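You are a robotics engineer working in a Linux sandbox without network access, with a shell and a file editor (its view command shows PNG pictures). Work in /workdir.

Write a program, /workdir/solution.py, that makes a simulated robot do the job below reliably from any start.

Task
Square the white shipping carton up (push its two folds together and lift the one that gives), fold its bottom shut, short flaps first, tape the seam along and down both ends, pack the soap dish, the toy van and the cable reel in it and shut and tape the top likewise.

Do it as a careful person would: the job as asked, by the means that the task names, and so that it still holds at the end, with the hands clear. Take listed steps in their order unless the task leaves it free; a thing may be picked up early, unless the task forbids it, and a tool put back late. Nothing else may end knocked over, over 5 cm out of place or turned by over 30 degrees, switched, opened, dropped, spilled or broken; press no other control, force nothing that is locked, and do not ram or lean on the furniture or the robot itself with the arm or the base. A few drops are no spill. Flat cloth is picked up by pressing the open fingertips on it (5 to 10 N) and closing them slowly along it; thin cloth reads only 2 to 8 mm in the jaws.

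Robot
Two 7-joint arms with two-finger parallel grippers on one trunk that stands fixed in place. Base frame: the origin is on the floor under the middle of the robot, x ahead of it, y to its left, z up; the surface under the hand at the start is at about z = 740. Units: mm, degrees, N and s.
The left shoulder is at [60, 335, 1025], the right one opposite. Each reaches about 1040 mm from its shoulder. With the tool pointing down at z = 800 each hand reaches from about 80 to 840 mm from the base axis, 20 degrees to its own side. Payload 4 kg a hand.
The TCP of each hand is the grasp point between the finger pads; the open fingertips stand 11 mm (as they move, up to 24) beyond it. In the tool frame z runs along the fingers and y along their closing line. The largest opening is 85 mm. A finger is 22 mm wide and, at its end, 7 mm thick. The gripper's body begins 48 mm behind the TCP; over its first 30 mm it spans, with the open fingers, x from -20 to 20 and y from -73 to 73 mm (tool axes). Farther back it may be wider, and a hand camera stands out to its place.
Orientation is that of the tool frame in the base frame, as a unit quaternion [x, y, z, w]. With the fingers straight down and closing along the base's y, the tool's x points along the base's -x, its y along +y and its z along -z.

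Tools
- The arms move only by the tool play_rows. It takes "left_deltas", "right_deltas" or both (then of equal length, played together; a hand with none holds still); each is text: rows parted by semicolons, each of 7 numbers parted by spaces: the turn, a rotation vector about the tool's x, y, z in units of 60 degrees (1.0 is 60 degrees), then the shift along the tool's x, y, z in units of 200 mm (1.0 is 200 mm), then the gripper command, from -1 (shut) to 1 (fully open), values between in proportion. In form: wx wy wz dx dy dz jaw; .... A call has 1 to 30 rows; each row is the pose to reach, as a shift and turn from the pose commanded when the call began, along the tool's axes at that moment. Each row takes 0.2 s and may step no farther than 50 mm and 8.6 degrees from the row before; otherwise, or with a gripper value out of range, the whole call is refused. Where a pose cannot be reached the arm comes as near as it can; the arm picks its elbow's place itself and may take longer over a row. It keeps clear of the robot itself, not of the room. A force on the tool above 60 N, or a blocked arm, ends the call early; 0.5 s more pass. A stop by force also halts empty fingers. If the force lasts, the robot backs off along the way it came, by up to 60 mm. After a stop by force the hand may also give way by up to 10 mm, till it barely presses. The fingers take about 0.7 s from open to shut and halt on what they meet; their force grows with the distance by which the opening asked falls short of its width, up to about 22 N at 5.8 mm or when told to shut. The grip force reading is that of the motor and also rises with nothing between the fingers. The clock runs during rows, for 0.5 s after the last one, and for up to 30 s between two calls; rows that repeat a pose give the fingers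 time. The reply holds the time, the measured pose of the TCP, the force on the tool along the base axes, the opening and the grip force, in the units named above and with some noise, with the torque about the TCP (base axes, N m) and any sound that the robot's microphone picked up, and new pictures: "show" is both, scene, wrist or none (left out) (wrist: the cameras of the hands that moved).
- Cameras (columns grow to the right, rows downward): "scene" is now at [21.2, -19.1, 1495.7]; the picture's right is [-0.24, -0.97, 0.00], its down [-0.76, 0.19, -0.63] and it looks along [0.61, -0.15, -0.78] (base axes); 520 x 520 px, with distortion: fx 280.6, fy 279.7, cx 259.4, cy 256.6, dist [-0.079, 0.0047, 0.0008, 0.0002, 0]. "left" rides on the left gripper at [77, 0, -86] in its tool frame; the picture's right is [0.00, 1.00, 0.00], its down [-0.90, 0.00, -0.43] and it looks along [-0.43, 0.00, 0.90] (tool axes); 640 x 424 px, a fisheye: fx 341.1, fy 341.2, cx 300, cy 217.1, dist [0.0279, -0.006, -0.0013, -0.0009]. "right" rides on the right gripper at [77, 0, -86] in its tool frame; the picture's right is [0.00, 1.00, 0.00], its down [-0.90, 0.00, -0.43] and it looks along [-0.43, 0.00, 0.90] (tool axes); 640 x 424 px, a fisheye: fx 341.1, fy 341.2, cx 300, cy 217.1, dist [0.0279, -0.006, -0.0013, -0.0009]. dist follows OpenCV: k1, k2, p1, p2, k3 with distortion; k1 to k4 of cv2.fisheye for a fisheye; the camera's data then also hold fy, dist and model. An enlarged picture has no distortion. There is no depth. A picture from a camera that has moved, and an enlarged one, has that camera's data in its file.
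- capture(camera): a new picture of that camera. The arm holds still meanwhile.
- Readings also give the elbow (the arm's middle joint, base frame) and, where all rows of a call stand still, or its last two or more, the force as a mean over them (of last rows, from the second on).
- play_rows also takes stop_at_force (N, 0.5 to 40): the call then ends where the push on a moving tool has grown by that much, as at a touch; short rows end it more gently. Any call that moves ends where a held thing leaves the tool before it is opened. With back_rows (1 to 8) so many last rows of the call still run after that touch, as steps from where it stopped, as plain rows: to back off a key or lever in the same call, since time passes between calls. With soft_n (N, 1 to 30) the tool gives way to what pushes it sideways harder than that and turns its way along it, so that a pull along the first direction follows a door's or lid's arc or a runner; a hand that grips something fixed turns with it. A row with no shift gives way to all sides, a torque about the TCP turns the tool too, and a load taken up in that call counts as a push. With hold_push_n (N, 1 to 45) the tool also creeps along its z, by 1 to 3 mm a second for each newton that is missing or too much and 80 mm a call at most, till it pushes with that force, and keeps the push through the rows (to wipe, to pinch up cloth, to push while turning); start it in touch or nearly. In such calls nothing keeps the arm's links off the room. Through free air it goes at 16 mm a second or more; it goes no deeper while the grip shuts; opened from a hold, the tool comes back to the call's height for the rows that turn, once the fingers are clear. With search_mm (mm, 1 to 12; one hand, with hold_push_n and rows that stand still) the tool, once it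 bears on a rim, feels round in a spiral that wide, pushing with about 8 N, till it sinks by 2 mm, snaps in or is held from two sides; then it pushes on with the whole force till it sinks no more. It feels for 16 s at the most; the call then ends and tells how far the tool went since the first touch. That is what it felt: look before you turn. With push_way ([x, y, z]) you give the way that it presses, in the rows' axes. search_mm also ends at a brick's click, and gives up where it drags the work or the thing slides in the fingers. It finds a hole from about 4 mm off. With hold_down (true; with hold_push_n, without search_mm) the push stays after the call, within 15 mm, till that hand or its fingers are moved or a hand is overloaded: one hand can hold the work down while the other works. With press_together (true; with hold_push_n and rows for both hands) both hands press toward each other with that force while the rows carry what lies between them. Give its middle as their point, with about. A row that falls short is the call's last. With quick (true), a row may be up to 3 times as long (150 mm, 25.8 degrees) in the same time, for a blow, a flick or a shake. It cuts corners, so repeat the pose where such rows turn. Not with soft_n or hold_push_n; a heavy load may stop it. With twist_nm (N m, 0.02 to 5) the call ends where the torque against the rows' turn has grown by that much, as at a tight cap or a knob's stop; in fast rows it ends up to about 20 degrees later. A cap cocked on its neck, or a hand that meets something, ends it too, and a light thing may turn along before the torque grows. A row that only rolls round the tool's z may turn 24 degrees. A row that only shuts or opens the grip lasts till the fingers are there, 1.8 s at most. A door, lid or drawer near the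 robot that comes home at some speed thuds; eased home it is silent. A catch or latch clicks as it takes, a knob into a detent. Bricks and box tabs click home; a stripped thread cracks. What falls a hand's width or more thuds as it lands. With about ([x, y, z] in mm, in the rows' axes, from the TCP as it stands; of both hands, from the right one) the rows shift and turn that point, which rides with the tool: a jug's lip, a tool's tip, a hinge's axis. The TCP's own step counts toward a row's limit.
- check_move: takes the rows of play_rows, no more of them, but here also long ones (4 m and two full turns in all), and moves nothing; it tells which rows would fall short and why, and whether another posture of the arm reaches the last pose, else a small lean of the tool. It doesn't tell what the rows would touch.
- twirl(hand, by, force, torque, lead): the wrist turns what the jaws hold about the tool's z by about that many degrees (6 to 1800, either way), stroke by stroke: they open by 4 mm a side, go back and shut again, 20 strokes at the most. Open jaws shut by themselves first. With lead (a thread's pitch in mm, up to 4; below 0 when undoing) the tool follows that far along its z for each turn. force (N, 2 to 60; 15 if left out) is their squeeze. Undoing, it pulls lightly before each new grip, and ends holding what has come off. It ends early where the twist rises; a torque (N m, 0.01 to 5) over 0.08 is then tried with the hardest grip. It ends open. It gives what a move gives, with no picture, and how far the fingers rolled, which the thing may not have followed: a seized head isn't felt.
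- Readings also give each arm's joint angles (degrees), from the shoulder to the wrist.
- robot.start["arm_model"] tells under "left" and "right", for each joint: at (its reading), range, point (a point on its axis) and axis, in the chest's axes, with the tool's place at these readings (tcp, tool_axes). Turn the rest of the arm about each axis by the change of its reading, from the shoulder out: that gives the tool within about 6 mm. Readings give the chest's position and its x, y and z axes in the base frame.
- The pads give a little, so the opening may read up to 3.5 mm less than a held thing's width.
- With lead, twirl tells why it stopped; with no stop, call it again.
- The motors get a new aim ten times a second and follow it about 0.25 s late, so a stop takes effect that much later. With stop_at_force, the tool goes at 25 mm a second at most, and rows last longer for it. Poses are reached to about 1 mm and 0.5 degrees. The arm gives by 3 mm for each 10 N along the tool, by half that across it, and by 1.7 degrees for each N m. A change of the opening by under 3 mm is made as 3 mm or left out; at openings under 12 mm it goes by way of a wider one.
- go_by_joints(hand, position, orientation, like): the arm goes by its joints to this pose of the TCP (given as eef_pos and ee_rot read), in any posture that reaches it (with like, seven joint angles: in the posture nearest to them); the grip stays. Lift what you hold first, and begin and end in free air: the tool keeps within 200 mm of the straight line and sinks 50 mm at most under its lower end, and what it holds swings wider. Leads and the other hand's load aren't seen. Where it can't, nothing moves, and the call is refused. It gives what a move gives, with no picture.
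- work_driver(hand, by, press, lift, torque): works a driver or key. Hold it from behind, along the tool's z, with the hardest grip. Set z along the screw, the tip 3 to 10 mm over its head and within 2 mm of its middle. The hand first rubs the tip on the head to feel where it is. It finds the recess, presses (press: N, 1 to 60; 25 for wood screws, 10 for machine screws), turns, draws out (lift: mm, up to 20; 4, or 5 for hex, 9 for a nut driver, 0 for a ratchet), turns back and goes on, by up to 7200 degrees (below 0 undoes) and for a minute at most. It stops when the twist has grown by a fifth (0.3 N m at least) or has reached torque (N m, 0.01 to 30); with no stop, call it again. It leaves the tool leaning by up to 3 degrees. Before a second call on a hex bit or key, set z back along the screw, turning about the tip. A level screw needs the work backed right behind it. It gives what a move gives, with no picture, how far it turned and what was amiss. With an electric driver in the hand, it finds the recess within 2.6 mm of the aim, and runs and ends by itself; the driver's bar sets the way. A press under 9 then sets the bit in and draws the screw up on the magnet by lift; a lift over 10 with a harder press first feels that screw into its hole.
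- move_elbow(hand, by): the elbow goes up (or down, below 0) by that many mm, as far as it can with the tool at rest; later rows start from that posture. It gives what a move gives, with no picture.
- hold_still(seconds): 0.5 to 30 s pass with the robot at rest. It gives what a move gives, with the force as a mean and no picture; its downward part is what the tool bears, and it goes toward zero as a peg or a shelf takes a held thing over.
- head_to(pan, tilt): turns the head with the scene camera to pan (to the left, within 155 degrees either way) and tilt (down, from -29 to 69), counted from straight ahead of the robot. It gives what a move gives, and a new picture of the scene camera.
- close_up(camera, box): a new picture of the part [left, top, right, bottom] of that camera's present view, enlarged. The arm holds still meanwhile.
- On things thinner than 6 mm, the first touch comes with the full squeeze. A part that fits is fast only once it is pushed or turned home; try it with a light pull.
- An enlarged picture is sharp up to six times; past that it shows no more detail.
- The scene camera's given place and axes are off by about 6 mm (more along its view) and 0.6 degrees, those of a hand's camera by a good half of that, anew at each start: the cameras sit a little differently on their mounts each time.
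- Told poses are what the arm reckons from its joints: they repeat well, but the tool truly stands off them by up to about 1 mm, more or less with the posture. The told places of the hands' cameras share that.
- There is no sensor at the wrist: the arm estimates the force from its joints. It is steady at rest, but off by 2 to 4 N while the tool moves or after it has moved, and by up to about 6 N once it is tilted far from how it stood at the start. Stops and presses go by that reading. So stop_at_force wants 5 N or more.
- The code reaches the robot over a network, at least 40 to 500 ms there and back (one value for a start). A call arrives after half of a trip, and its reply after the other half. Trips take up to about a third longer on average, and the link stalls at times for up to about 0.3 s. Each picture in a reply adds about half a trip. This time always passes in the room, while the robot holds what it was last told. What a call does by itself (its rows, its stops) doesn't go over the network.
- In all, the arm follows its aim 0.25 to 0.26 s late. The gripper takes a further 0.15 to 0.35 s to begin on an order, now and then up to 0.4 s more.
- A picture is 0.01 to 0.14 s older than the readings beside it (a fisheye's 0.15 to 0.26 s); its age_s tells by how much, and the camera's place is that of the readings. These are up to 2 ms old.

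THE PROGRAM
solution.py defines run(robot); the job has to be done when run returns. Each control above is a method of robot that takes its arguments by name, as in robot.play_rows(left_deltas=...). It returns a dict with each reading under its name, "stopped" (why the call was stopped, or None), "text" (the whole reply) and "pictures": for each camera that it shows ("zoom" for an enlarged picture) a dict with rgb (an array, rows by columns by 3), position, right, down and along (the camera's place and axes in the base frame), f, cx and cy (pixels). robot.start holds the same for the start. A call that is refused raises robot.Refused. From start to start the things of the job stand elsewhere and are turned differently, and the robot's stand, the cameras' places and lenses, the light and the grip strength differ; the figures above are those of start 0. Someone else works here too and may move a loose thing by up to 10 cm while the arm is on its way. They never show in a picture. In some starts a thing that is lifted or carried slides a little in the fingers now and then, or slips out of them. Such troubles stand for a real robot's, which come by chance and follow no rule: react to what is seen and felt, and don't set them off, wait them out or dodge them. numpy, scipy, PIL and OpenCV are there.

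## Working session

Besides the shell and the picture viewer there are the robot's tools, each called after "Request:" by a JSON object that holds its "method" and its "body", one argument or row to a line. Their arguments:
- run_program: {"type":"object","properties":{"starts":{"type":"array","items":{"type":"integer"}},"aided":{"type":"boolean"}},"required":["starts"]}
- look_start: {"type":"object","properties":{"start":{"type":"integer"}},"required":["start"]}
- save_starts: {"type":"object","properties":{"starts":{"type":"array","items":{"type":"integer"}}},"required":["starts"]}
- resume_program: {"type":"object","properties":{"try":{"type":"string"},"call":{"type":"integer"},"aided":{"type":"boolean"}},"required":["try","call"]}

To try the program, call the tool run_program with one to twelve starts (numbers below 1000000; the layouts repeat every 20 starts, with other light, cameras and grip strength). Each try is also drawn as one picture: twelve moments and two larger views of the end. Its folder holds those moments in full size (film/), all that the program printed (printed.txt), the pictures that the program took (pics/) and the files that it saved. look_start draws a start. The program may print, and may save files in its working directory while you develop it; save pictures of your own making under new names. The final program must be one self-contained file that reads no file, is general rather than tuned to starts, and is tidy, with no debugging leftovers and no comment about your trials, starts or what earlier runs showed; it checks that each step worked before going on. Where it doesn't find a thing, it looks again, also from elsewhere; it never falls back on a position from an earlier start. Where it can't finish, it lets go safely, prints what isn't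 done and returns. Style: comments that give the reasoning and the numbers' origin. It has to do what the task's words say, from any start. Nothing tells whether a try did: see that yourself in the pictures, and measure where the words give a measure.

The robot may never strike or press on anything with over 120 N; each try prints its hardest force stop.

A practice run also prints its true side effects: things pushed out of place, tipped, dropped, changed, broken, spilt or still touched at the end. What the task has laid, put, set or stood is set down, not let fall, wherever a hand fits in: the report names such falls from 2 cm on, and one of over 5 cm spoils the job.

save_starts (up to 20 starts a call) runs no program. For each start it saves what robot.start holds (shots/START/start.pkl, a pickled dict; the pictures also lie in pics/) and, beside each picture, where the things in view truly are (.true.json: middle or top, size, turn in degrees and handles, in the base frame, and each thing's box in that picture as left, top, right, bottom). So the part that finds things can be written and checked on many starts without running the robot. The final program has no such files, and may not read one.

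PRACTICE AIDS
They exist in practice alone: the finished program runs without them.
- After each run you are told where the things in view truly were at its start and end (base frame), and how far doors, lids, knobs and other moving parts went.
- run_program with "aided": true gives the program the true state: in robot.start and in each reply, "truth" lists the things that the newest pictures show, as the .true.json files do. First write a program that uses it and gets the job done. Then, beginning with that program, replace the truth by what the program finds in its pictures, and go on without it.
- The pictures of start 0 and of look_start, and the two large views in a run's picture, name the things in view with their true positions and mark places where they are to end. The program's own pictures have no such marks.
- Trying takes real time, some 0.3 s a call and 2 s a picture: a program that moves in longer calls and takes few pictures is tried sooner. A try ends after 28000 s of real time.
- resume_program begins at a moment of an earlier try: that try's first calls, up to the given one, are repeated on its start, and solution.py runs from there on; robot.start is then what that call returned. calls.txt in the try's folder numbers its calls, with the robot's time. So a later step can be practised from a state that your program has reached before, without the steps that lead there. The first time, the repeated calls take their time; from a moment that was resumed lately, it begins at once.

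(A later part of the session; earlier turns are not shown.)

```bash
cd /workdir; cat src/h_pack.py src/i_job.py; cat dev/build.sh dev/hooks.py dev/res.py dev/sub.py dev/vis.py
```

```text
# ---------------------------------------------------------------- packing

FLOOR = 7       # the inside of the shut bottom, above the table

# For each of the goods: its width in the jaws, the fingertips' height above its foot, the
# hand's tilt toward its camera, where it is lowered (along and across the carton), the
# camera's heading there (from the carton's), and how far along it ends.
Packing = namedtuple("Packing", "width tips tilt spot camera end")
# The hand's linkage is 136 mm wide, so upright it stays within 30 mm of the middle. The van
# pushes the dish on toward one end, and the reel gets to the other in a leaning hand. The
# van, the tallest, ends in the middle, where the short flaps don't dip.
PACKING = {DISH: Packing(54, 4, 0, (-28, -16), 90, -28),
           VAN: Packing(32, 7, 0, (28, -16), 90, 0),
           REEL: Packing(48, 6, 15, (60, 10), 205, 60)}


class Packer:
    """The right hand takes the goods into the open carton, which the left hand watches."""

    def __init__(self, hands, scene, carton):
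        self.hands, self.scene, self.carton = hands, scene, carton
        self.places = {}        # where the goods that are still to pack were last seen
        self.taken = None       # the one that has left its place

    @staticmethod
    def holding(thing, foot, camera, opening):
        """The pose that holds a thing with the middle of its foot at a point."""
        how = PACKING[thing]
        axes = leaning(heading(camera), how.tilt, heading(camera))
        return {"right": Pose(foot + Z * (how.tips + fingertip(how.width)), axes, opening)}

    def on_board(self, thing, place, height, opening):
        """Of the two ways round, the one that turns the camera away from the carton."""
        foot = table_frame(place)[0] + Z * (BOARD + height)
        away = heading_of(foot - self.carton.frame()[0])
        first = away if thing is REEL else away + wrap(place[2] - away, 180)
        camera = camera_side("right", foot, first)
        if thing is not REEL:
            camera = first if abs(camera - first) < 10 else first + 180
        return self.holding(thing, foot, camera, opening)

    def in_carton(self, thing, u, height, opening=0, place=None):
        how, place = PACKING[thing], self.carton.place if place is None else place
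        origin, along, across = table_frame(place)
        foot = origin + along * u + across * how.spot[1] + Z * (FLOOR + height)
        return self.holding(thing, foot, place[2] + how.camera, opening)

    def hover(self, thing, opening):
        """Looks at a thing and at its neighbours from above, and returns its place."""
        self.places[thing] = self.scene.approach(
            thing, self.places[thing], lambda place: self.on_board(thing, place, 140, opening))
        for other in self.places.keys() - {thing}:
            seen = locate(self.scene.views, other, self.places[other], 120)
            if seen is not None:
                self.places[other] = seen
        return self.places[thing]

    def has_room(self, thing, place, opening):
        """Whether the fingers, 12.5 mm thick, keep 5 mm from the other goods."""
        origin, along, across = table_frame(place)
        outside = opening / 2 + 12.5
        corners = origin + block((-PAD, 0, PAD), (-outside, outside), (0,)) @ [along, across, Z]
        hulls = [cv2.convexHull(other.solids(self.places[other])[0][:, :2].astype(np.float32))
                 for other in self.places.keys() - {thing}]
        return all(cv2.pointPolygonTest(hull, (x, y), True) < -5
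                   for hull in hulls for x, y, _ in corners)

    def push_out(self, thing, place):
        """Pushes a crowded thing along its length, with half-open fingers against its end,
        till they will fit beside it."""
        hands, width = self.hands, PACKING[thing].width
        behind = thing.shape[0][:, 0].max() + PAD + 10
        for shift in sorted(range(-85, 86, 10), key=abs):
            way = np.sign(shift) * heading(place[2])
            start, end = place - behind * way, place + abs(shift) * way
            if self.has_room(thing, start, width - 22) and self.has_room(thing, end, width + 22):
                break
        else:
            raise Trouble(f"there is no room round the {thing.name}")
        low = self.on_board(thing, start, 0, width - 22)
        hands.travel(all_moved(low, 50 * Z))
        if hands.go(low, stop_at_force=10):
            raise Trouble(f"there is no room behind the {thing.name}")
        hands.go(40, all_moved(low, (abs(shift) + 15) * way), all_moved(low, abs(shift) * way))
        self.places[thing] = end

    def pick(self, thing):
        hands, width = self.hands, PACKING[thing].width
        hands.park("right")
        place = self.hover(thing, width + 22)
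        if not self.has_room(thing, place, width + 22):
            self.push_out(thing, place)
            place = self.hover(thing, width + 22)
        hands.travel(self.on_board(thing, place, 140, width + 22))
        hands.go(self.on_board(thing, place, 45, width + 22))
        blocked = hands.go(self.on_board(thing, place, 0, width + 22), stop_at_force=10)
        if blocked or not 20 < hands.grip("right", 0) < width + 10:
            hands.grip("right", width + 22)
            raise Trouble(f"the {thing.name} was not caught")
        hands.laden.add("right")
        self.taken = thing
        hands.go(80, self.on_board(thing, place, 50, 0))

    def let_go(self):
        hands = self.hands
        hands.laden.discard("right")
        hands.grip("right", hands.pose("right").opening + 10)
        hands.go(40, {"right": moved(hands.aim["right"], 30 * Z)})

    def put_back(self):
        thing, place = self.taken, self.places[self.taken]
        self.hands.travel(self.on_board(thing, place, 50, 0))
        self.hands.go(self.on_board(thing, place, -25, 0), stop_at_force=7)
        self.let_go()
        self.taken = None

    def over_carton(self, thing, opening):
        def stance(place):
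            watch = moved(self.carton.flap_poses(place, True, 0, 90)["left"], 110 * Z)
            return {"left": watch._replace(opening=85),
                    **self.in_carton(thing, PACKING[thing].spot[0], 190, opening, place)}

        self.carton.approach(stance)

    def lower(self, thing, u):
        """Down till the thing stands. Returns how far above the floor its foot was due."""
        goal = self.in_carton(thing, u, -25)
        if not self.hands.go(goal, stop_at_force=7):
            raise Trouble(f"the {thing.name} did not meet the carton's floor")
        return self.hands.pose("right").position[2] - goal["right"].position[2] - 25

    def set_down(self, thing):
        hands, how = self.hands, PACKING[thing]
        self.over_carton(thing, 0)
        hands.go(120, self.in_carton(thing, how.spot[0], 55))
        height = self.lower(thing, how.spot[0])
        if height > 18:
            raise Trouble(f"something is in the {thing.name}'s way")
        if how.end != how.spot[0]:
            hands.go(30, *(self.in_carton(thing, u, height + 3) for u in (how.spot[0], how.end)))
            self.lower(thing, how.end)
        self.let_go()
        hands.go(150, self.in_carton(thing, how.end, 190, hands.aim["right"].opening))

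    def is_inside(self, thing, view):
        """Whether 3 square centimetres of its colour show in the carton."""
        origin, along, across = table_frame(self.carton.place)
        grid = block(range(-95, 96, 5), range(-65, 66, 5), (FLOOR + 20,)) @ [along, across, Z]
        return (view.sample(thing.colour, (origin + grid)[None]) > 0.5).sum() * 25 > 300

    def pack(self, thing):
        if self.taken is thing:     # it has slipped from the hand, into the carton or beside it
            self.over_carton(thing, 85)
            if any(self.is_inside(thing, view) for view in self.scene.views):
                del self.places[thing]
                return
            self.places[thing] = self.scene.find(thing, self.places[thing], 450)
        self.pick(thing)
        self.set_down(thing)
        if not any(self.is_inside(thing, view) for view in self.hands.look(*HANDS)):
            raise Trouble(f"the {thing.name} is not in the carton")
        del self.places[thing]


# ---------------------------------------------------------------- the job

class Job:
    def __init__(self, robot):
        self.hands = Hands(robot)
        self.scene = Scene(self.hands)
        self.carton = Carton(self.hands, self.scene)
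        self.gun = TapeGun(self.hands, self.scene, self.carton)
        self.packer = Packer(self.hands, self.scene, self.carton)
        self.berths, self.fold_offset = {}, 0

    def survey(self):
        """Finds the things, and bare table to work on."""
        def seen_or_found(thing, guess):
            place = locate([view], thing, guess, 280)
            return self.scene.find(thing, guess) if place is None else place

        # The guesses only centre the search: the gun is on the left, the goods on the right.
        flat = self.carton.place = self.scene.find(self.carton.shape, vec(420, 150, 90, 2))
        view, = self.hands.look("scene")
        self.gun.home = seen_or_found(GUN, vec(460, 420, 0))
        self.packer.places = {thing: seen_or_found(thing, vec(500, -250, 0)) for thing in PACKING}
        # Turning needs the wrists 260 mm from the shoulders, and the carton square to them.
        x, y = free_spot(view, flat, (455, 105), (455, 465), range(55, 136, 10), (80, 130, 150))
        self.berths["square"] = vec(x, y, 90)
        # For taping it stands aslant. Straighter, the gun's handle would meet the right arm;
        # more aslant, the left wrist would meet its shoulder. The gun needs room behind.
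        x, y = free_spot(view, flat, (410, 60), range(390, 451, 10), range(40, 131, 10),
                         (100, 200, 120))
        self.berths["aslant"] = vec(x, y, np.interp(y, (60, 130), (42, 49)))
        # The board may lie close to the right fold; the finger goes where there is room.
        origin, along, across = table_frame(flat)
        beside = origin + block(range(-295, -254, 5), range(-25, 26, 5), (0,)) @ [along, across, Z]
        self.fold_offset = min((0, 20, -20, 40, -40), key=lambda offset: clutter(
            view, flat, beside[None] + across * offset).sum())

    def steps(self):
        """Each step's name, the berth at which the carton stands for it, and its action."""
        def shut_and_tape(end):
            return [(f"fold the short {end} flaps", "square", carton.fold_short_flaps),
                    (f"fold the long {end} flaps", "aslant", carton.shut_long_flaps),
                    (f"tape the {end}", "aslant", self.gun.tape)]

        carton, turn = self.carton, self.carton.quarter_turn
        return [("find the things", None, self.survey),
                ("square the carton", None, lambda: carton.square(self.fold_offset)),
                ("stand it bottom up", "square", partial(turn, Box(OPEN, 0, 0), away=True)),
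                *shut_and_tape("bottom"),
                ("lay it down", "square", partial(turn, Lying(SHUT), away=False)),
                ("stand it top up", "square", partial(turn, Box(SHUT, 0, 0), away=False)),
                ("spread the top flaps", "square", carton.spread_long_flaps),
                *((f"pack the {thing.name}", "square", partial(self.packer.pack, thing))
                  for thing in PACKING),
                *shut_and_tape("top"),
                ("take the hands away", None, partial(self.hands.park, *HANDS))]

    def clear_up(self):
        """After a mishap: frees the hands, puts back what they still hold, and parks them."""
        hands, self.carton.berth = self.hands, None
        hands.laden = {hand for hand in hands.laden if hands.grip(hand, 0) > 10}
        hands.retreat()
        if "right" in hands.laden:
            self.packer.put_back()
        hands.park("right")
        if "left" in hands.laden:
            self.gun.put_back()
        hands.park("left")

    def attempt(self, berth, action):
        """Tries a step up to five times. Returns whether it worked."""
        for failures in range(5):
            try:
                if failures:
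                    self.clear_up()
                if berth:
                    self.carton.bring_to(self.berths[berth])
                action()
                return True
            except Trouble as trouble:
                print(f"Trouble: {trouble}")
        return False


def run(robot):
    job = Job(robot)
    steps = job.steps()
    for number, (_, berth, action) in enumerate(steps):
        if not job.attempt(berth, action):
            with suppress(Trouble):
                job.clear_up()
            print("Not done: " + "; ".join(name for name, _, _ in steps[number:]) + ".")
            return
    print("The carton is packed, and shut and taped at both ends.")
#!/bin/bash
# build.sh [final] | build.sh [extra python lines...]
cd /workdir; cat src/?_*.py > /tmp/final.py
if [ "$1" = final ]; then cp /tmp/final.py solution.py; else cat /tmp/final.py dev/hooks.py > solution.py; for l in "$@"; do if [ -f "$l" ]; then cat "$l"; else echo "$l"; fi >> solution.py; done; fi
python3 -m py_compile solution.py && wc -l /tmp/final.py


# ================= DEV HOOKS =================
import pickle, base64, time, traceback, sys
np.set_printoptions(precision=1, suppress=True, linewidth=200)
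LOG = open('log.txt', 'a')
TRUTH = {}
def log(*a):
    print(*a, file=LOG); LOG.flush()
def say(*a):
    print(*a); log(*a)
def f0(v): return '[' + ' '.join('%.0f' % x for x in v) + ']'
def f1(v): return '[' + ' '.join('%.1f' % x for x in v) + ']'
_call = Hands.call
NCALL = [0]; HH = []
def call(self, control, **a):
    if not HH: HH.append(self)
    r = _call(self, control, **a); NCALL[0] += 1
    t = r.get('truth')
    if t:
        for th in (t['things'] if isinstance(t, dict) else t): TRUTH[th['name'].replace('white shipping carton ', '')] = th
    extra = [l for l in r['text'].split('\n') if not l.startswith(('time', 'left_', 'right_', 'chest', 'head')) and 'joints allow' not in l and 'stops so far' not in l and 'picture' not in l]
    if extra and control != 'capture': log('   TEXT', NCALL[0], ' / '.join(extra)[:260])
    if control == 'go_by_joints': h = a['hand']; log(NCALL[0], 't%.0f' % r['time'], 'JOINTS', h, f0(self.read(h, 'eef_pos')), f0(self.read(h, 'joint angles')))
    return r
Hands.call = call
_go = Hands.go
def go(self, *s, **o):
    who = sys._getframe(1).f_code.co_name
    try: return _go(self, *s, **o)
    finally:
        used = [h for h in HANDS if any(h in x for x in s if isinstance(x, dict))]
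        log(NCALL[0], 't%.0f' % self.readings['time'], who, *('| %s p%s e%s F%s M%s w%.0f q%s' % (h[0].upper(), f0(self.read(h, 'eef_pos')), f1(self.held_back(h)), f1(self.read(h, 'force')), f1(self.read(h, 'moment')), self.read(h, 'grip_width'), f0(self.read(h, 'joint angles'))) for h in used))
Hands.go = go
def true_place(thing):
    if isinstance(thing, HeldGun):
        t = TRUTH.get('blue tape gun'); log('  GUN', t and {k: t[k] for k in ('centre', 'yaw', 'tilt', 'handles') if k in t}, 'model centre', f1(thing.points(vec(0, 0, 0), 38)), f1(thing.points(vec(0, 0, 0), 0))); return None
    if thing.name == 'carton':
        i = TRUTH.get('inside')
        if not i: return None
        yaw = i['yaw'] + 180; top = vec(*i['top'])
        if isinstance(thing, (Tube, Lying)):
            return vec(*(top + 45 * heading(yaw - 90))[:2], wrap(yaw), TRUTH.get('left wall', {}).get('now', 0))
        yaw = wrap(yaw - 70, 180) + 70; th = TRUTH.get('left wall', {}).get('now', 90)
        return vec(*(top - 72 * cos_sin(th)[0] * heading(yaw))[:2], yaw)
    t = TRUTH.get('blue tape gun' if thing is GUN else thing.name)
    return vec(*t['centre'][:2], t['yaw']) if t else None
def shape_key(s): return ('Tube',) if isinstance(s, Tube) else ('Lying', s.shape[0][:, 1].max()) if isinstance(s, Lying) else ('Box', s.centre, s.short, s.long) if isinstance(s, Box) else (s.name,)
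_fit = fit; NLOC = [0]
def fit(views, thing, guess, reach):
    place, share = _fit(views, thing, guess, reach); t = true_place(thing); NLOC[0] += 1
    log('  LOC', NLOC[0], *shape_key(thing), len(views), 'guess', f0(guess), 'seen', f1(place), '%.2f' % share, *(('err', f1(place[:len(t)] - t[:len(place)])) if t is not None else ()))
    pickle.dump(dict(pics=[{**v.camera, 'position': v.eye} for v in views], thing=shape_key(thing), guess=guess, reach=reach, true=t, truth=dict(TRUTH)), open('loc%03d.pkl' % NLOC[0], 'wb'))
    return place, share
_init = Trouble.__init__
def tinit(self, *a):
    _init(self, *a); log('!! TROUBLE', NCALL[0], *(f'{f.name}:{f.lineno}' for f in traceback.extract_stack()[-5:-1] if f.name != 'call'), str(a[0])[:250])
Trouble.__init__ = tinit
def state(job):
    c = job.carton
    return dict(cal=job.hands.camera_error, aim={h: tuple(p) for h, p in job.hands.aim.items()}, laden=job.hands.laden, place=c.place, shape=shape_key(c.shape), home=job.gun.home, berths=job.berths, berth=next((k for k, b in job.berths.items() if b is c.berth), None), off=job.fold_offset, goods={t.name: p for t, p in job.packer.places.items()})
def restore(job, d):
    job.hands.aim = {h: Pose(*p) for h, p in d['aim'].items()}; job.hands.laden = d['laden']; job.carton.place = d['place']
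    job.carton.shape = globals()[d['shape'][0]](*d['shape'][1:]); job.gun.home = d['home']; job.berths = d['berths']; job.carton.berth = job.berths.get(d.get('berth')); job.fold_offset = d['off']
    job.packer.places = {t: d['goods'][t.name] for t in PACKING if t.name in d['goods']}
def summary(job):
    if not TRUTH: return ''
    TRUTH.clear(); job.hands.call('capture', camera='scene'); o = ''
    for k, t in sorted(TRUTH.items()):
        if 'now' in t and abs(t['now']) > 3 and k not in ('right wall', 'back wall'): o += '%s=%.0f ' % (''.join(w[0] for w in k.split()), t['now'])
    t = true_place(job.carton.shape)
    if t is not None and job.carton.place is not None: o += 'err' + f0(job.carton.place[:3] - t[:3])
    return o
ARM = {'left': {'at': [3.31, 17.16, -31.73, 79.21, 8.97, 86.14, 145.47], 'range': [[-175.0, 175.0], [-126.0, 126.0], [-175.0, 175.0], [2.0, 145.0], [-175.0, 175.0], [-117.0, 117.0], [-175.0, 175.0]], 'point': [[60.0, 330.0, -128.4], [60.3, 335.4, 0.0], [122.6, 338.1, 201.0], [181.1, 329.3, 403.0], [348.9, 206.3, 389.9], [436.0, 146.3, 382.8], [435.8, 146.3, 215.3]], 'axis': [[0.0, 0.0, -1.0], [0.0577, 0.9983, 0.0], [0.2945, -0.017, 0.9555], [0.5508, 0.8201, -0.1551], [0.8223, -0.565, -0.0676], [0.5664, 0.8242, 0.0004], [-0.0001, 0.0006, -1.0]], 'slides': [False, False, False, False, False, False, False], 'tcp': [435.8, 146.4, 73.3], 'tool_axes': [[-1.0, -0.0005, 0.0001], [-0.0005, 1.0, 0.0006], [-0.0001, 0.0006, -1.0]]}, 'right': {'at': [-42.15, 23.64, -87.69, 83.18, 23.79, 95.23, 137.07], 'range': [[-175.0, 175.0], [-126.0, 126.0], [-175.0, 175.0], [2.0, 145.0], [-175.0, 175.0], [-117.0, 117.0], [-175.0, 175.0]], 'point': [[60.0, -330.0, -128.4], [56.4, -334.0, 0.0], [114.6, -395.3, 192.7], [173.0, -447.8, 388.0], [320.7, -302.2, 409.9], [397.7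, -230.1, 419.7], [397.9, -230.0, 252.3]], 'axis': [[0.0, 0.0, 1.0], [0.6711, 0.7414, 0.0], [-0.2972, 0.2691, -0.9161], [-0.6516, 0.6442, 0.4006], [-0.7283, -0.679, -0.0928], [-0.6818, 0.7315, -0.0011], [-0.002, -0.0004, 1.0]], 'slides': [False, False, False, False, False, False, False], 'tcp': [398.2, -229.9, 110.2], 'tool_axes': [[-1.0, -0.001, -0.002], [-0.001, 1.0, 0.0004], [0.002, 0.0004, -1.0]]}}
def run(robot):
    if RESUME:
        robot.start.setdefault('arm_model', ARM); d = pickle.loads(base64.b64decode(RESUME))[1]; Hands.calibrate = lambda s, h: d.get('cal', {}).get(h, vec(0, 0, 0))
    job = Job(robot); log('CAL', job.hands.camera_error); steps = job.steps(); first = 0
    if RESUME:
        first, d = pickle.loads(base64.b64decode(RESUME)); restore(job, d)
    if CUSTOM: steps = CUSTOM(job, steps)
    for number, (name, berth, step) in enumerate(steps):
        if number < first: continue
        if number >= STOP: break
        log('==', number, name)
        try: bad = not job.attempt(berth, step)
        except Exception: bad = 'python'; say(traceback.format_exc()[-600:])
        if bad:
            say('FAIL', number, name); log(summary(job))
            with suppress(Trouble): job.clear_up()
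            return
        s = summary(job); log('-- done', number, 'call', NCALL[0], 't%.0f' % job.hands.readings['time'], s)
        pickle.dump((number + 1, state(job), job.hands.readings['time']), open('state%02d.pkl' % (number + 1), 'wb'))
    say('END t%.0f' % job.hands.readings['time'])
RESUME = None; STOP = 99; CUSTOM = None
import sys,pickle,base64,glob
run=glob.glob(f'/workdir/runs/{sys.argv[1]}')[0]; n=int(sys.argv[2])
d=pickle.load(open(f'{run}/state{n:02d}.pkl','rb'))
print('RESUME=%r'%base64.b64encode(pickle.dumps(d[:2])).decode()); print(d[2],file=sys.stderr)
def sub(f,*pairs):
    import glob
    p=glob.glob('/workdir/src/'+f+'*')[0]; s=open(p).read()
    for a,b in zip(pairs[::2],pairs[1::2]):
        assert s.count(a)>=1,(f,a); s=s.replace(a,b)
    open(p,'w').write(s)
"""vis.py run:loc ... -> /tmp/m.png : picture, colour map, outline at fit"""
import sys,glob,pickle; sys.path.insert(0,'/workdir/dev')
from PIL import Image, ImageDraw
exec(''.join(open(f).read() for f in sorted(glob.glob('/workdir/src/?_*.py'))))
np.set_printoptions(precision=1,suppress=True,linewidth=200)
def thing_of(k):
    if k[0] in('Tube','Lying','Box'): return globals()[k[0]](*k[1:])
    return {t.name:t for t in (GUN,DISH,VAN,REEL)}[k[0]]
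def load(a):
    r,n=a.split(':'); return pickle.load(open(glob.glob(f'/workdir/runs/{r}')[0]+'/loc%03d.pkl'%int(n),'rb'))
if __name__=='__main__':
    ims=[]
    for a in sys.argv[1:]:
        d=load(a); th=thing_of(d['thing']); vs=[View(p) for p in d['pics']]
        pl,sh=fit(vs,th,d['guess'],d['reach']); print(a,d['thing'],pl,'%.2f'%sh,d['true'])
        for v in vs:
            im=Image.fromarray(v.camera['rgb']); dr=ImageDraw.Draw(im)
            p,_,_=outline(v,th.solids(pl),5); 
            for x,y in zip(*v.pixels(p)): dr.ellipse((x-.7,y-.7,x+.7,y+.7),fill=(255,0,255))
            ims+=[im,Image.fromarray((np.asarray(v.maps[th.colour],float)*255).astype('uint8')).convert('RGB')]
    w=max(i.width for i in ims); h=max(i.height for i in ims); cols=2 if len(ims)<=6 else 4
    W=Image.new('RGB',(w*cols,h*((len(ims)+cols-1)//cols)))
    for k,i in enumerate(ims): W.paste(i,((k%cols)*w,(k//cols)*h))
    if W.width>1700: W=W.resize((1700,W.height*1700//W.width),Image.LANCZOS)
    W.save('/tmp/m.png')
```

```bash
cd /workdir; ls runs | tail -40
```

```text
039_start13
039_start17
039_start2
039_start6
040_start0
040_start12
040_start13
040_start17
040_start2
040_start6
041_start0
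041_start10
041_start13
041_start16
041_start4
041_start7
042_start1
042_start10
042_start11
042_start12
042_start2
042_start3
042_start4
042_start5
042_start6
042_start7
042_start8
042_start9
043_start1
043_start10
043_start12
043_start14
043_start15
043_start17
043_start18
043_start19
043_start3
043_start4
043_start7
043_start9
```

```bash
cd /workdir/runs; for r in 043_start19 043_start3 043_start7 043_start14 042_start2 042_start12; do echo "=== $r"; grep -n -B6 -A3 "left the tool" $r/log.txt | grep -v "^--" | cut -c1-260 | awk '/fetch|put_back|seat|travel|left the tool|GUN/' | grep -v "overfold\|roll_over" | tail -14; done
```

```text
=== 043_start19
73-85 t216 travel | L p[394 350 962] e[-0.3 -0.8 -0.1] F[0.5 -0.7 -1.1] M[0.1 0.0 0.1] w85 q[-23 11 -23 112 5 58 165]
75-88 t219 fetch | L p[392 361 817] e[-0.3 -0.4 -0.1] F[-0.1 1.1 -0.7] M[-0.2 0.0 0.3] w55 q[-20 28 -19 125 18 30 154]
76-89 t222 fetch | L p[392 361 771] e[-0.0 -0.1 -0.7] F[0.8 -0.9 -0.6] M[0.1 0.1 0.0] w55 q[-16 34 -14 127 23 21 149]
78-92 t228 fetch | L p[392 361 922] e[-0.4 0.2 0.0] F[0.7 0.4 -5.7] M[-0.1 0.4 0.1] w22 q[-27 15 -26 116 8 51 163]
79:   TEXT 93 heard: thud, thud / stopped in row 8 (left hand): the held thing left the tool; the commanded pose is now the measured one
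80:!! TROUBLE 93 seat:1062 travel:580 go:1512 go:522 stopped in row 8 (left hand): the held thing left the tool; the commanded pose is now the measured one
81-93 t230 travel | L p[392 353 1170] e[0.0 0.0 0.0] F[-0.1 1.0 -1.3] M[-0.1 -0.0 0.0] w0 q[-28 4 -26 80 2 96 160]
=== 043_start3
74-86 t203 travel | L p[434 464 961] e[-0.9 0.3 -0.6] F[-1.8 0.0 1.0] M[0.0 -0.5 -0.1] w85 q[-11 17 12 103 -4 60 -162]
76-89 t206 fetch | L p[429 451 817] e[-0.8 0.2 -0.4] F[-2.4 -0.5 -0.8] M[-0.0 -0.4 -0.1] w55 q[-10 31 11 116 -11 34 -158]
77-90 t209 fetch | L p[430 450 772] e[-0.4 -0.5 -0.2] F[-4.2 -0.5 -0.4] M[0.2 -0.8 0.1] w55 q[-12 36 10 118 -13 27 -156]
79:   TEXT 93 stopped in row 10 (left hand): the held thing left the tool; the commanded pose is now the measured one
80:!! TROUBLE 93 tape:1216 fetch:1050 go:1512 go:522 stopped in row 10 (left hand): the held thing left the tool; the commanded pose is now the measured one
81-93 t215 fetch | L p[430 451 922] e[0.0 0.0 0.0] F[-1.0 -0.1 -0.5] M[-0.2 -0.3 -0.0] w0 q[-7 19 15 108 -7 53 -161]
=== 043_start7
415-468 t903 travel | L p[464 473 962] e[1.4 0.0 0.1] F[-0.5 -0.4 -0.4] M[-0.1 0.1 0.1] w85 q[-12 21 11 97 -5 62 -164]
417-471 t906 fetch | L p[464 473 816] e[1.7 -0.3 -0.6] F[-0.7 -1.3 2.1] M[0.0 -0.1 -0.1] w55 q[-12 34 11 108 -10 38 -159]
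418-472 t908 fetch | L p[464 473 771] e[1.5 -0.4 -0.8] F[-1.6 1.2 0.9] M[-0.2 -0.3 0.3] w55 q[-13 39 10 110 -12 32 -158]
420-475 t913 fetch | L p[464 473 922] e[1.6 -0.7 0.1] F[-3.7 -0.5 -4.2] M[-0.2 -0.1 0.1] w22 q[-10 24 14 101 -7 56 -162]
421:   TEXT 476 heard: thud / stopped in row 5 (left hand): the held thing left the tool; the commanded pose is now the measured one
422:!! TROUBLE 476 seat:1062 travel:580 go:1512 go:522 stopped in row 5 (left hand): the held thing left the tool; the commanded pose is now the measured one
423-476 t915 travel | L p[463 473 1110] e[0.0 0.0 0.0] F[-2.3 -0.3 0.8] M[-0.2 -0.3 0.1] w0 q[-8 15 17 77 -5 88 -164]
=== 043_start14
30:   TEXT 30 stopped in row 19 (left hand): the held thing left the tool; the commanded pose is now the measured one
33-34 t80 travel | L p[389 391 1151] e[0.1 0.1 -0.0] F[-1.2 -1.7 1.0] M[0.2 -0.2 0.1] w50 q[-45 7 -40 82 5 95 -1] | R p[388 -391 1151] e[-0.7 -0.3 -0.1] F[0.6 1.1 0.3] M[-0.1 0.2 0.1] w0 q[-31 5 -24 82 3 95 1]
467-475 t938 travel | R p[389 -391 1151] e[-0.2 -0.3 0.2] F[1.3 -0.9 -0.7] M[0.1 0.2 0.2] w70 q[-39 6 -33 82 4 95 -0]
473:   TEXT 481 heard: thud / stopped in row 16 (left hand): the held thing left the tool; the commanded pose is now the measured one
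474:!! TROUBLE 481 put_back:1080 travel:580 go:1512 go:522 stopped in row 16 (left hand): the held thing left the tool; the commanded pose is now the measured one
475-481 t952 travel | L p[429 482 1171] e[0.0 0.0 0.0] F[-1.1 -0.8 2.2] M[0.1 -0.2 0.1] w0 q[-33 13 -14 69 4 99 -107]
=== 042_start2
68-82 t210 travel | L p[372 511 961] e[-1.2 -0.9 -0.6] F[1.0 0.1 -0.6] M[-0.0 0.1 0.0] w85 q[-24 13 7 109 -2 59 -155]
70-85 t214 fetch | L p[372 512 818] e[-1.3 -0.6 0.5] F[-0.2 -0.8 0.6] M[0.1 0.0 0.1] w55 q[-25 28 7 121 -6 31 -150]
71-86 t216 fetch | L p[373 512 772] e[-0.7 -0.7 0.3] F[0.7 0.0 0.3] M[-0.1 0.1 -0.0] w55 q[-27 34 5 123 -7 23 -150]
73-89 t222 fetch | L p[372 512 922] e[-1.1 -0.5 0.1] F[0.0 -1.3 -5.2] M[-0.1 0.2 -0.1] w22 q[-24 16 8 113 -3 52 -154]
74:   TEXT 90 heard: thud / stopped in row 7 (left hand): the held thing left the tool; the commanded pose is now the measured one
75:!! TROUBLE 90 seat:1007 travel:520 go:1454 go:479 stopped in row 7 (left hand): the held thing left the tool; the commanded pose is now the measured one
76-90 t224 travel | L p[373 480 1171] e[0.0 0.0 0.0] F[0.6 0.8 -1.9] M[-0.2 0.2 0.0] w0 q[-18 4 8 79 -0 96 -155]
=== 042_start12
26:   TEXT 28 stopped in row 4 (left hand): the held thing left the tool; the commanded pose is now the measured one
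28-30 t79 travel | L p[400 431 1100] e[-0.2 1.2 0.1] F[-0.9 -1.5 -1.4] M[0.3 -0.5 0.1] w50 q[-46 8 -35 90 5 84 12] | R p[400 -331 1100] e[0.4 -0.7 0.5] F[-0.9 1.1 0.6] M[-0.2 -0.1 0.2] w0 q[-18 5 -19 92 2 84 -2]
114-135 t309 travel | L p[375 448 961] e[-0.3 -0.2 -0.6] F[-1.0 -0.7 -1.1] M[0.2 -0.2 0.1] w85 q[-34 11 -15 112 3 58 -169]
116-138 t313 fetch | L p[382 448 817] e[0.2 -0.6 0.1] F[0.8 1.1 -0.5] M[-0.2 0.0 0.1] w55 q[-21 27 -1 124 0 29 -166]
117-139 t315 fetch | L p[382 449 772] e[-0.4 -0.4 -0.3] F[-0.4 -1.5 -0.8] M[0.2 -0.1 -0.2] w55 q[-17 34 4 126 -7 21 -158]
119-142 t321 fetch | L p[381 449 922] e[-0.5 -0.2 0.4] F[-0.2 -0.2 -5.4] M[-0.1 0.3 0.1] w22 q[-11 14 12 116 -4 51 -161]
120:   TEXT 143 heard: thud / stopped in row 4 (left hand): the held thing left the tool; the commanded pose is now the measured one
121:!! TROUBLE 143 seat:1007 travel:520 go:1454 go:479 stopped in row 4 (left hand): the held thing left the tool; the commanded pose is now the measured one
122-143 t323 travel | L p[382 449 1059] e[0.0 0.0 0.0] F[-0.7 -0.2 -1.2] M[0.0 -0.1 0.0] w0 q[-8 5 13 99 -1 76 -164]
```

```bash
cd /workdir/runs; for r in 043_start* 042_start*; do echo "=== $r"; grep -n "GUN\|HeldGun\|LOC.*tape gun 1 guess \[0 0 20" $r/log.txt | cut -c1-200 | grep LOC; done
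```

```text
=== 043_start1
78:  LOC 17 tape gun 1 guess [0 0 20 0] seen [7.4 8.0 38.1 -1.6] 0.88
308:  LOC 45 tape gun 1 guess [0 0 20 0] seen [8.0 9.3 37.8 -2.0] 0.88
420:  LOC 49 tape gun 1 guess [0 0 20 0] seen [7.8 8.6 37.9 -1.8] 0.88
=== 043_start10
81:  LOC 17 tape gun 1 guess [0 0 20 0] seen [9.2 -2.9 37.8 -6.5] 0.87
298:  LOC 41 tape gun 1 guess [0 0 20 0] seen [9.1 -3.5 37.4 -6.4] 0.87
409:  LOC 45 tape gun 1 guess [0 0 20 0] seen [11.1 -2.6 37.4 -7.2] 0.87
=== 043_start12
84:  LOC 17 tape gun 1 guess [0 0 20 0] seen [5.2 3.6 0.8 -4.9] 0.91
92:  LOC 18 tape gun 1 guess [0 0 20 0] seen [7.7 4.2 38.1 -7.9] 0.88
356:  LOC 53 tape gun 1 guess [0 0 20 0] seen [7.0 3.6 38.0 -8.0] 0.88
=== 043_start14
82:  LOC 17 tape gun 1 guess [0 0 20 0] seen [17.6 -0.5 38.7 -16.9] 0.88
289:  LOC 41 tape gun 1 guess [0 0 20 0] seen [18.0 -0.6 36.5 -14.9] 0.88
390:  LOC 45 tape gun 1 guess [0 0 20 0] seen [19.1 -0.3 36.0 -16.0] 0.88
=== 043_start15
75:  LOC 17 tape gun 1 guess [0 0 20 0] seen [6.0 0.9 36.4 1.7] 0.88
283:  LOC 41 tape gun 1 guess [0 0 20 0] seen [4.1 0.4 36.8 3.4] 0.88
=== 043_start17
84:  LOC 17 tape gun 1 guess [0 0 20 0] seen [10.7 0.5 2.8 -9.5] 0.91
92:  LOC 18 tape gun 1 guess [0 0 20 0] seen [13.1 1.4 39.0 -13.6] 0.90
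300:  LOC 42 tape gun 1 guess [0 0 20 0] seen [10.5 2.1 2.2 -9.6] 0.91
307:  LOC 43 tape gun 1 guess [0 0 20 0] seen [12.1 2.8 39.7 -12.8] 0.88
=== 043_start18
80:  LOC 17 tape gun 1 guess [0 0 20 0] seen [21.3 -5.3 11.5 -10.0] 0.90
88:  LOC 18 tape gun 1 guess [0 0 20 0] seen [24.7 -4.8 36.4 -11.0] 0.87
294:  LOC 42 tape gun 1 guess [0 0 20 0] seen [22.9 -5.1 0.9 -9.6] 0.92
302:  LOC 43 tape gun 1 guess [0 0 20 0] seen [23.2 -6.2 36.2 -10.7] 0.87
=== 043_start19
=== 043_start3
=== 043_start4
79:  LOC 17 tape gun 1 guess [0 0 20 0] seen [14.8 2.1 -0.7 -6.5] 0.91
87:  LOC 18 tape gun 1 guess [0 0 20 0] seen [14.4 1.6 36.9 -8.1] 0.88
296:  LOC 42 tape gun 1 guess [0 0 20 0] seen [13.7 1.3 -0.8 -7.3] 0.91
304:  LOC 43 tape gun 1 guess [0 0 20 0] seen [15.1 1.8 37.6 -9.8] 0.88
=== 043_start7
79:  LOC 17 tape gun 1 guess [0 0 20 0] seen [10.3 4.7 -0.2 -2.1] 0.90
87:  LOC 18 tape gun 1 guess [0 0 20 0] seen [10.2 4.1 37.4 -1.9] 0.90
323:  LOC 45 tape gun 1 guess [0 0 20 0] seen [6.5 8.9 20.6 -19.7] 0.91
330:  LOC 46 tape gun 1 guess [0 0 20 0] seen [5.2 12.9 33.1 -18.9] 0.92
=== 043_start9
77:  LOC 17 tape gun 1 guess [0 0 20 0] seen [10.3 0.5 37.5 -0.2] 0.87
289:  LOC 41 tape gun 1 guess [0 0 20 0] seen [13.0 1.8 38.5 -0.6] 0.87
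392:  LOC 45 tape gun 1 guess [0 0 20 0] seen [12.3 2.4 38.5 0.3] 0.88
495:  LOC 49 tape gun 1 guess [0 0 20 0] seen [12.1 2.2 38.6 -0.1] 0.88
=== 042_start1
=== 042_start10
76:  LOC 17 tape gun 1 guess [0 0 20 0] seen [9.2 -2.7 37.4 -6.6] 0.87
271:  LOC 41 tape gun 1 guess [0 0 20 0] seen [9.2 -1.7 38.1 -5.8] 0.90
=== 042_start11
95:  LOC 19 tape gun 1 guess [0 0 20 0] seen [9.2 8.1 0.6 1.3] 0.91
103:  LOC 20 tape gun 1 guess [0 0 20 0] seen [12.9 8.6 36.0 -3.8] 0.87
293:  LOC 44 tape gun 1 guess [0 0 20 0] seen [8.7 7.2 0.8 2.4] 0.91
301:  LOC 45 tape gun 1 guess [0 0 20 0] seen [12.8 7.9 35.4 -2.3] 0.87
=== 042_start12
77:  LOC 17 tape gun 1 guess [0 0 20 0] seen [2.2 6.8 20.8 -32.6] 0.93
85:  LOC 18 tape gun 1 guess [0 0 20 0] seen [0.9 11.3 30.7 -32.1] 0.93
93:  LOC 19 tape gun 1 guess [0 0 20 0] seen [1.0 11.3 30.7 -32.1] 0.93
100:  LOC 20 tape gun 1 guess [0 0 20 0] seen [0.6 11.2 30.9 -31.7] 0.93
142:  LOC 26 tape gun 1 guess [0 0 20 0] seen [6.7 2.1 1.8 -6.7] 0.91
150:  LOC 27 tape gun 1 guess [0 0 20 0] seen [7.5 3.6 38.6 -10.2] 0.88
=== 042_start2
=== 042_start3
77:  LOC 17 tape gun 1 guess [0 0 20 0] seen [1.2 1.5 -0.8 1.2] 0.91
85:  LOC 18 tape gun 1 guess [0 0 20 0] seen [1.5 1.4 36.9 -0.1] 0.88
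=== 042_start4
75:  LOC 17 tape gun 1 guess [0 0 20 0] seen [14.5 -2.1 0.7 -6.5] 0.90
84:  LOC 18 tape gun 1 guess [0 0 20 0] seen [16.1 -1.0 36.8 -11.6] 0.87
282:  LOC 42 tape gun 1 guess [0 0 20 0] seen [13.9 -0.1 0.3 -6.9] 0.91
290:  LOC 43 tape gun 1 guess [0 0 20 0] seen [14.0 0.5 37.8 -9.2] 0.87
=== 042_start5
94:  LOC 19 tape gun 1 guess [0 0 20 0] seen [18.0 -4.3 37.1 -8.0] 0.86
=== 042_start6
80:  LOC 17 tape gun 1 guess [0 0 20 0] seen [9.0 -2.8 2.7 -2.3] 0.91
88:  LOC 18 tape gun 1 guess [0 0 20 0] seen [11.3 -1.3 38.0 -7.0] 0.87
281:  LOC 42 tape gun 1 guess [0 0 20 0] seen [8.9 -1.8 1.9 -1.8] 0.91
289:  LOC 43 tape gun 1 guess [0 0 20 0] seen [10.7 -0.4 39.0 -7.1] 0.88
=== 042_start7
76:  LOC 17 tape gun 1 guess [0 0 20 0] seen [10.9 1.9 0.5 -1.1] 0.90
85:  LOC 18 tape gun 1 guess [0 0 20 0] seen [11.0 2.9 37.9 -3.8] 0.88
=== 042_start8
76:  LOC 17 tape gun 1 guess [0 0 20 0] seen [14.6 -6.2 -0.2 -10.3] 0.90
84:  LOC 18 tape gun 1 guess [0 0 20 0] seen [13.5 -6.7 36.1 -13.3] 0.87
277:  LOC 42 tape gun 1 guess [0 0 20 0] seen [13.9 -6.1 -0.2 -10.8] 0.90
285:  LOC 43 tape gun 1 guess [0 0 20 0] seen [14.2 -7.1 35.9 -13.6] 0.87
377:  LOC 47 tape gun 1 guess [0 0 20 0] seen [14.3 -6.1 -0.4 -11.2] 0.90
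385:  LOC 48 tape gun 1 guess [0 0 20 0] seen [14.1 -6.0 36.3 -13.2] 0.86
=== 042_start9
76:  LOC 17 tape gun 1 guess [0 0 20 0] seen [12.0 4.5 40.2 0.3] 0.87
```

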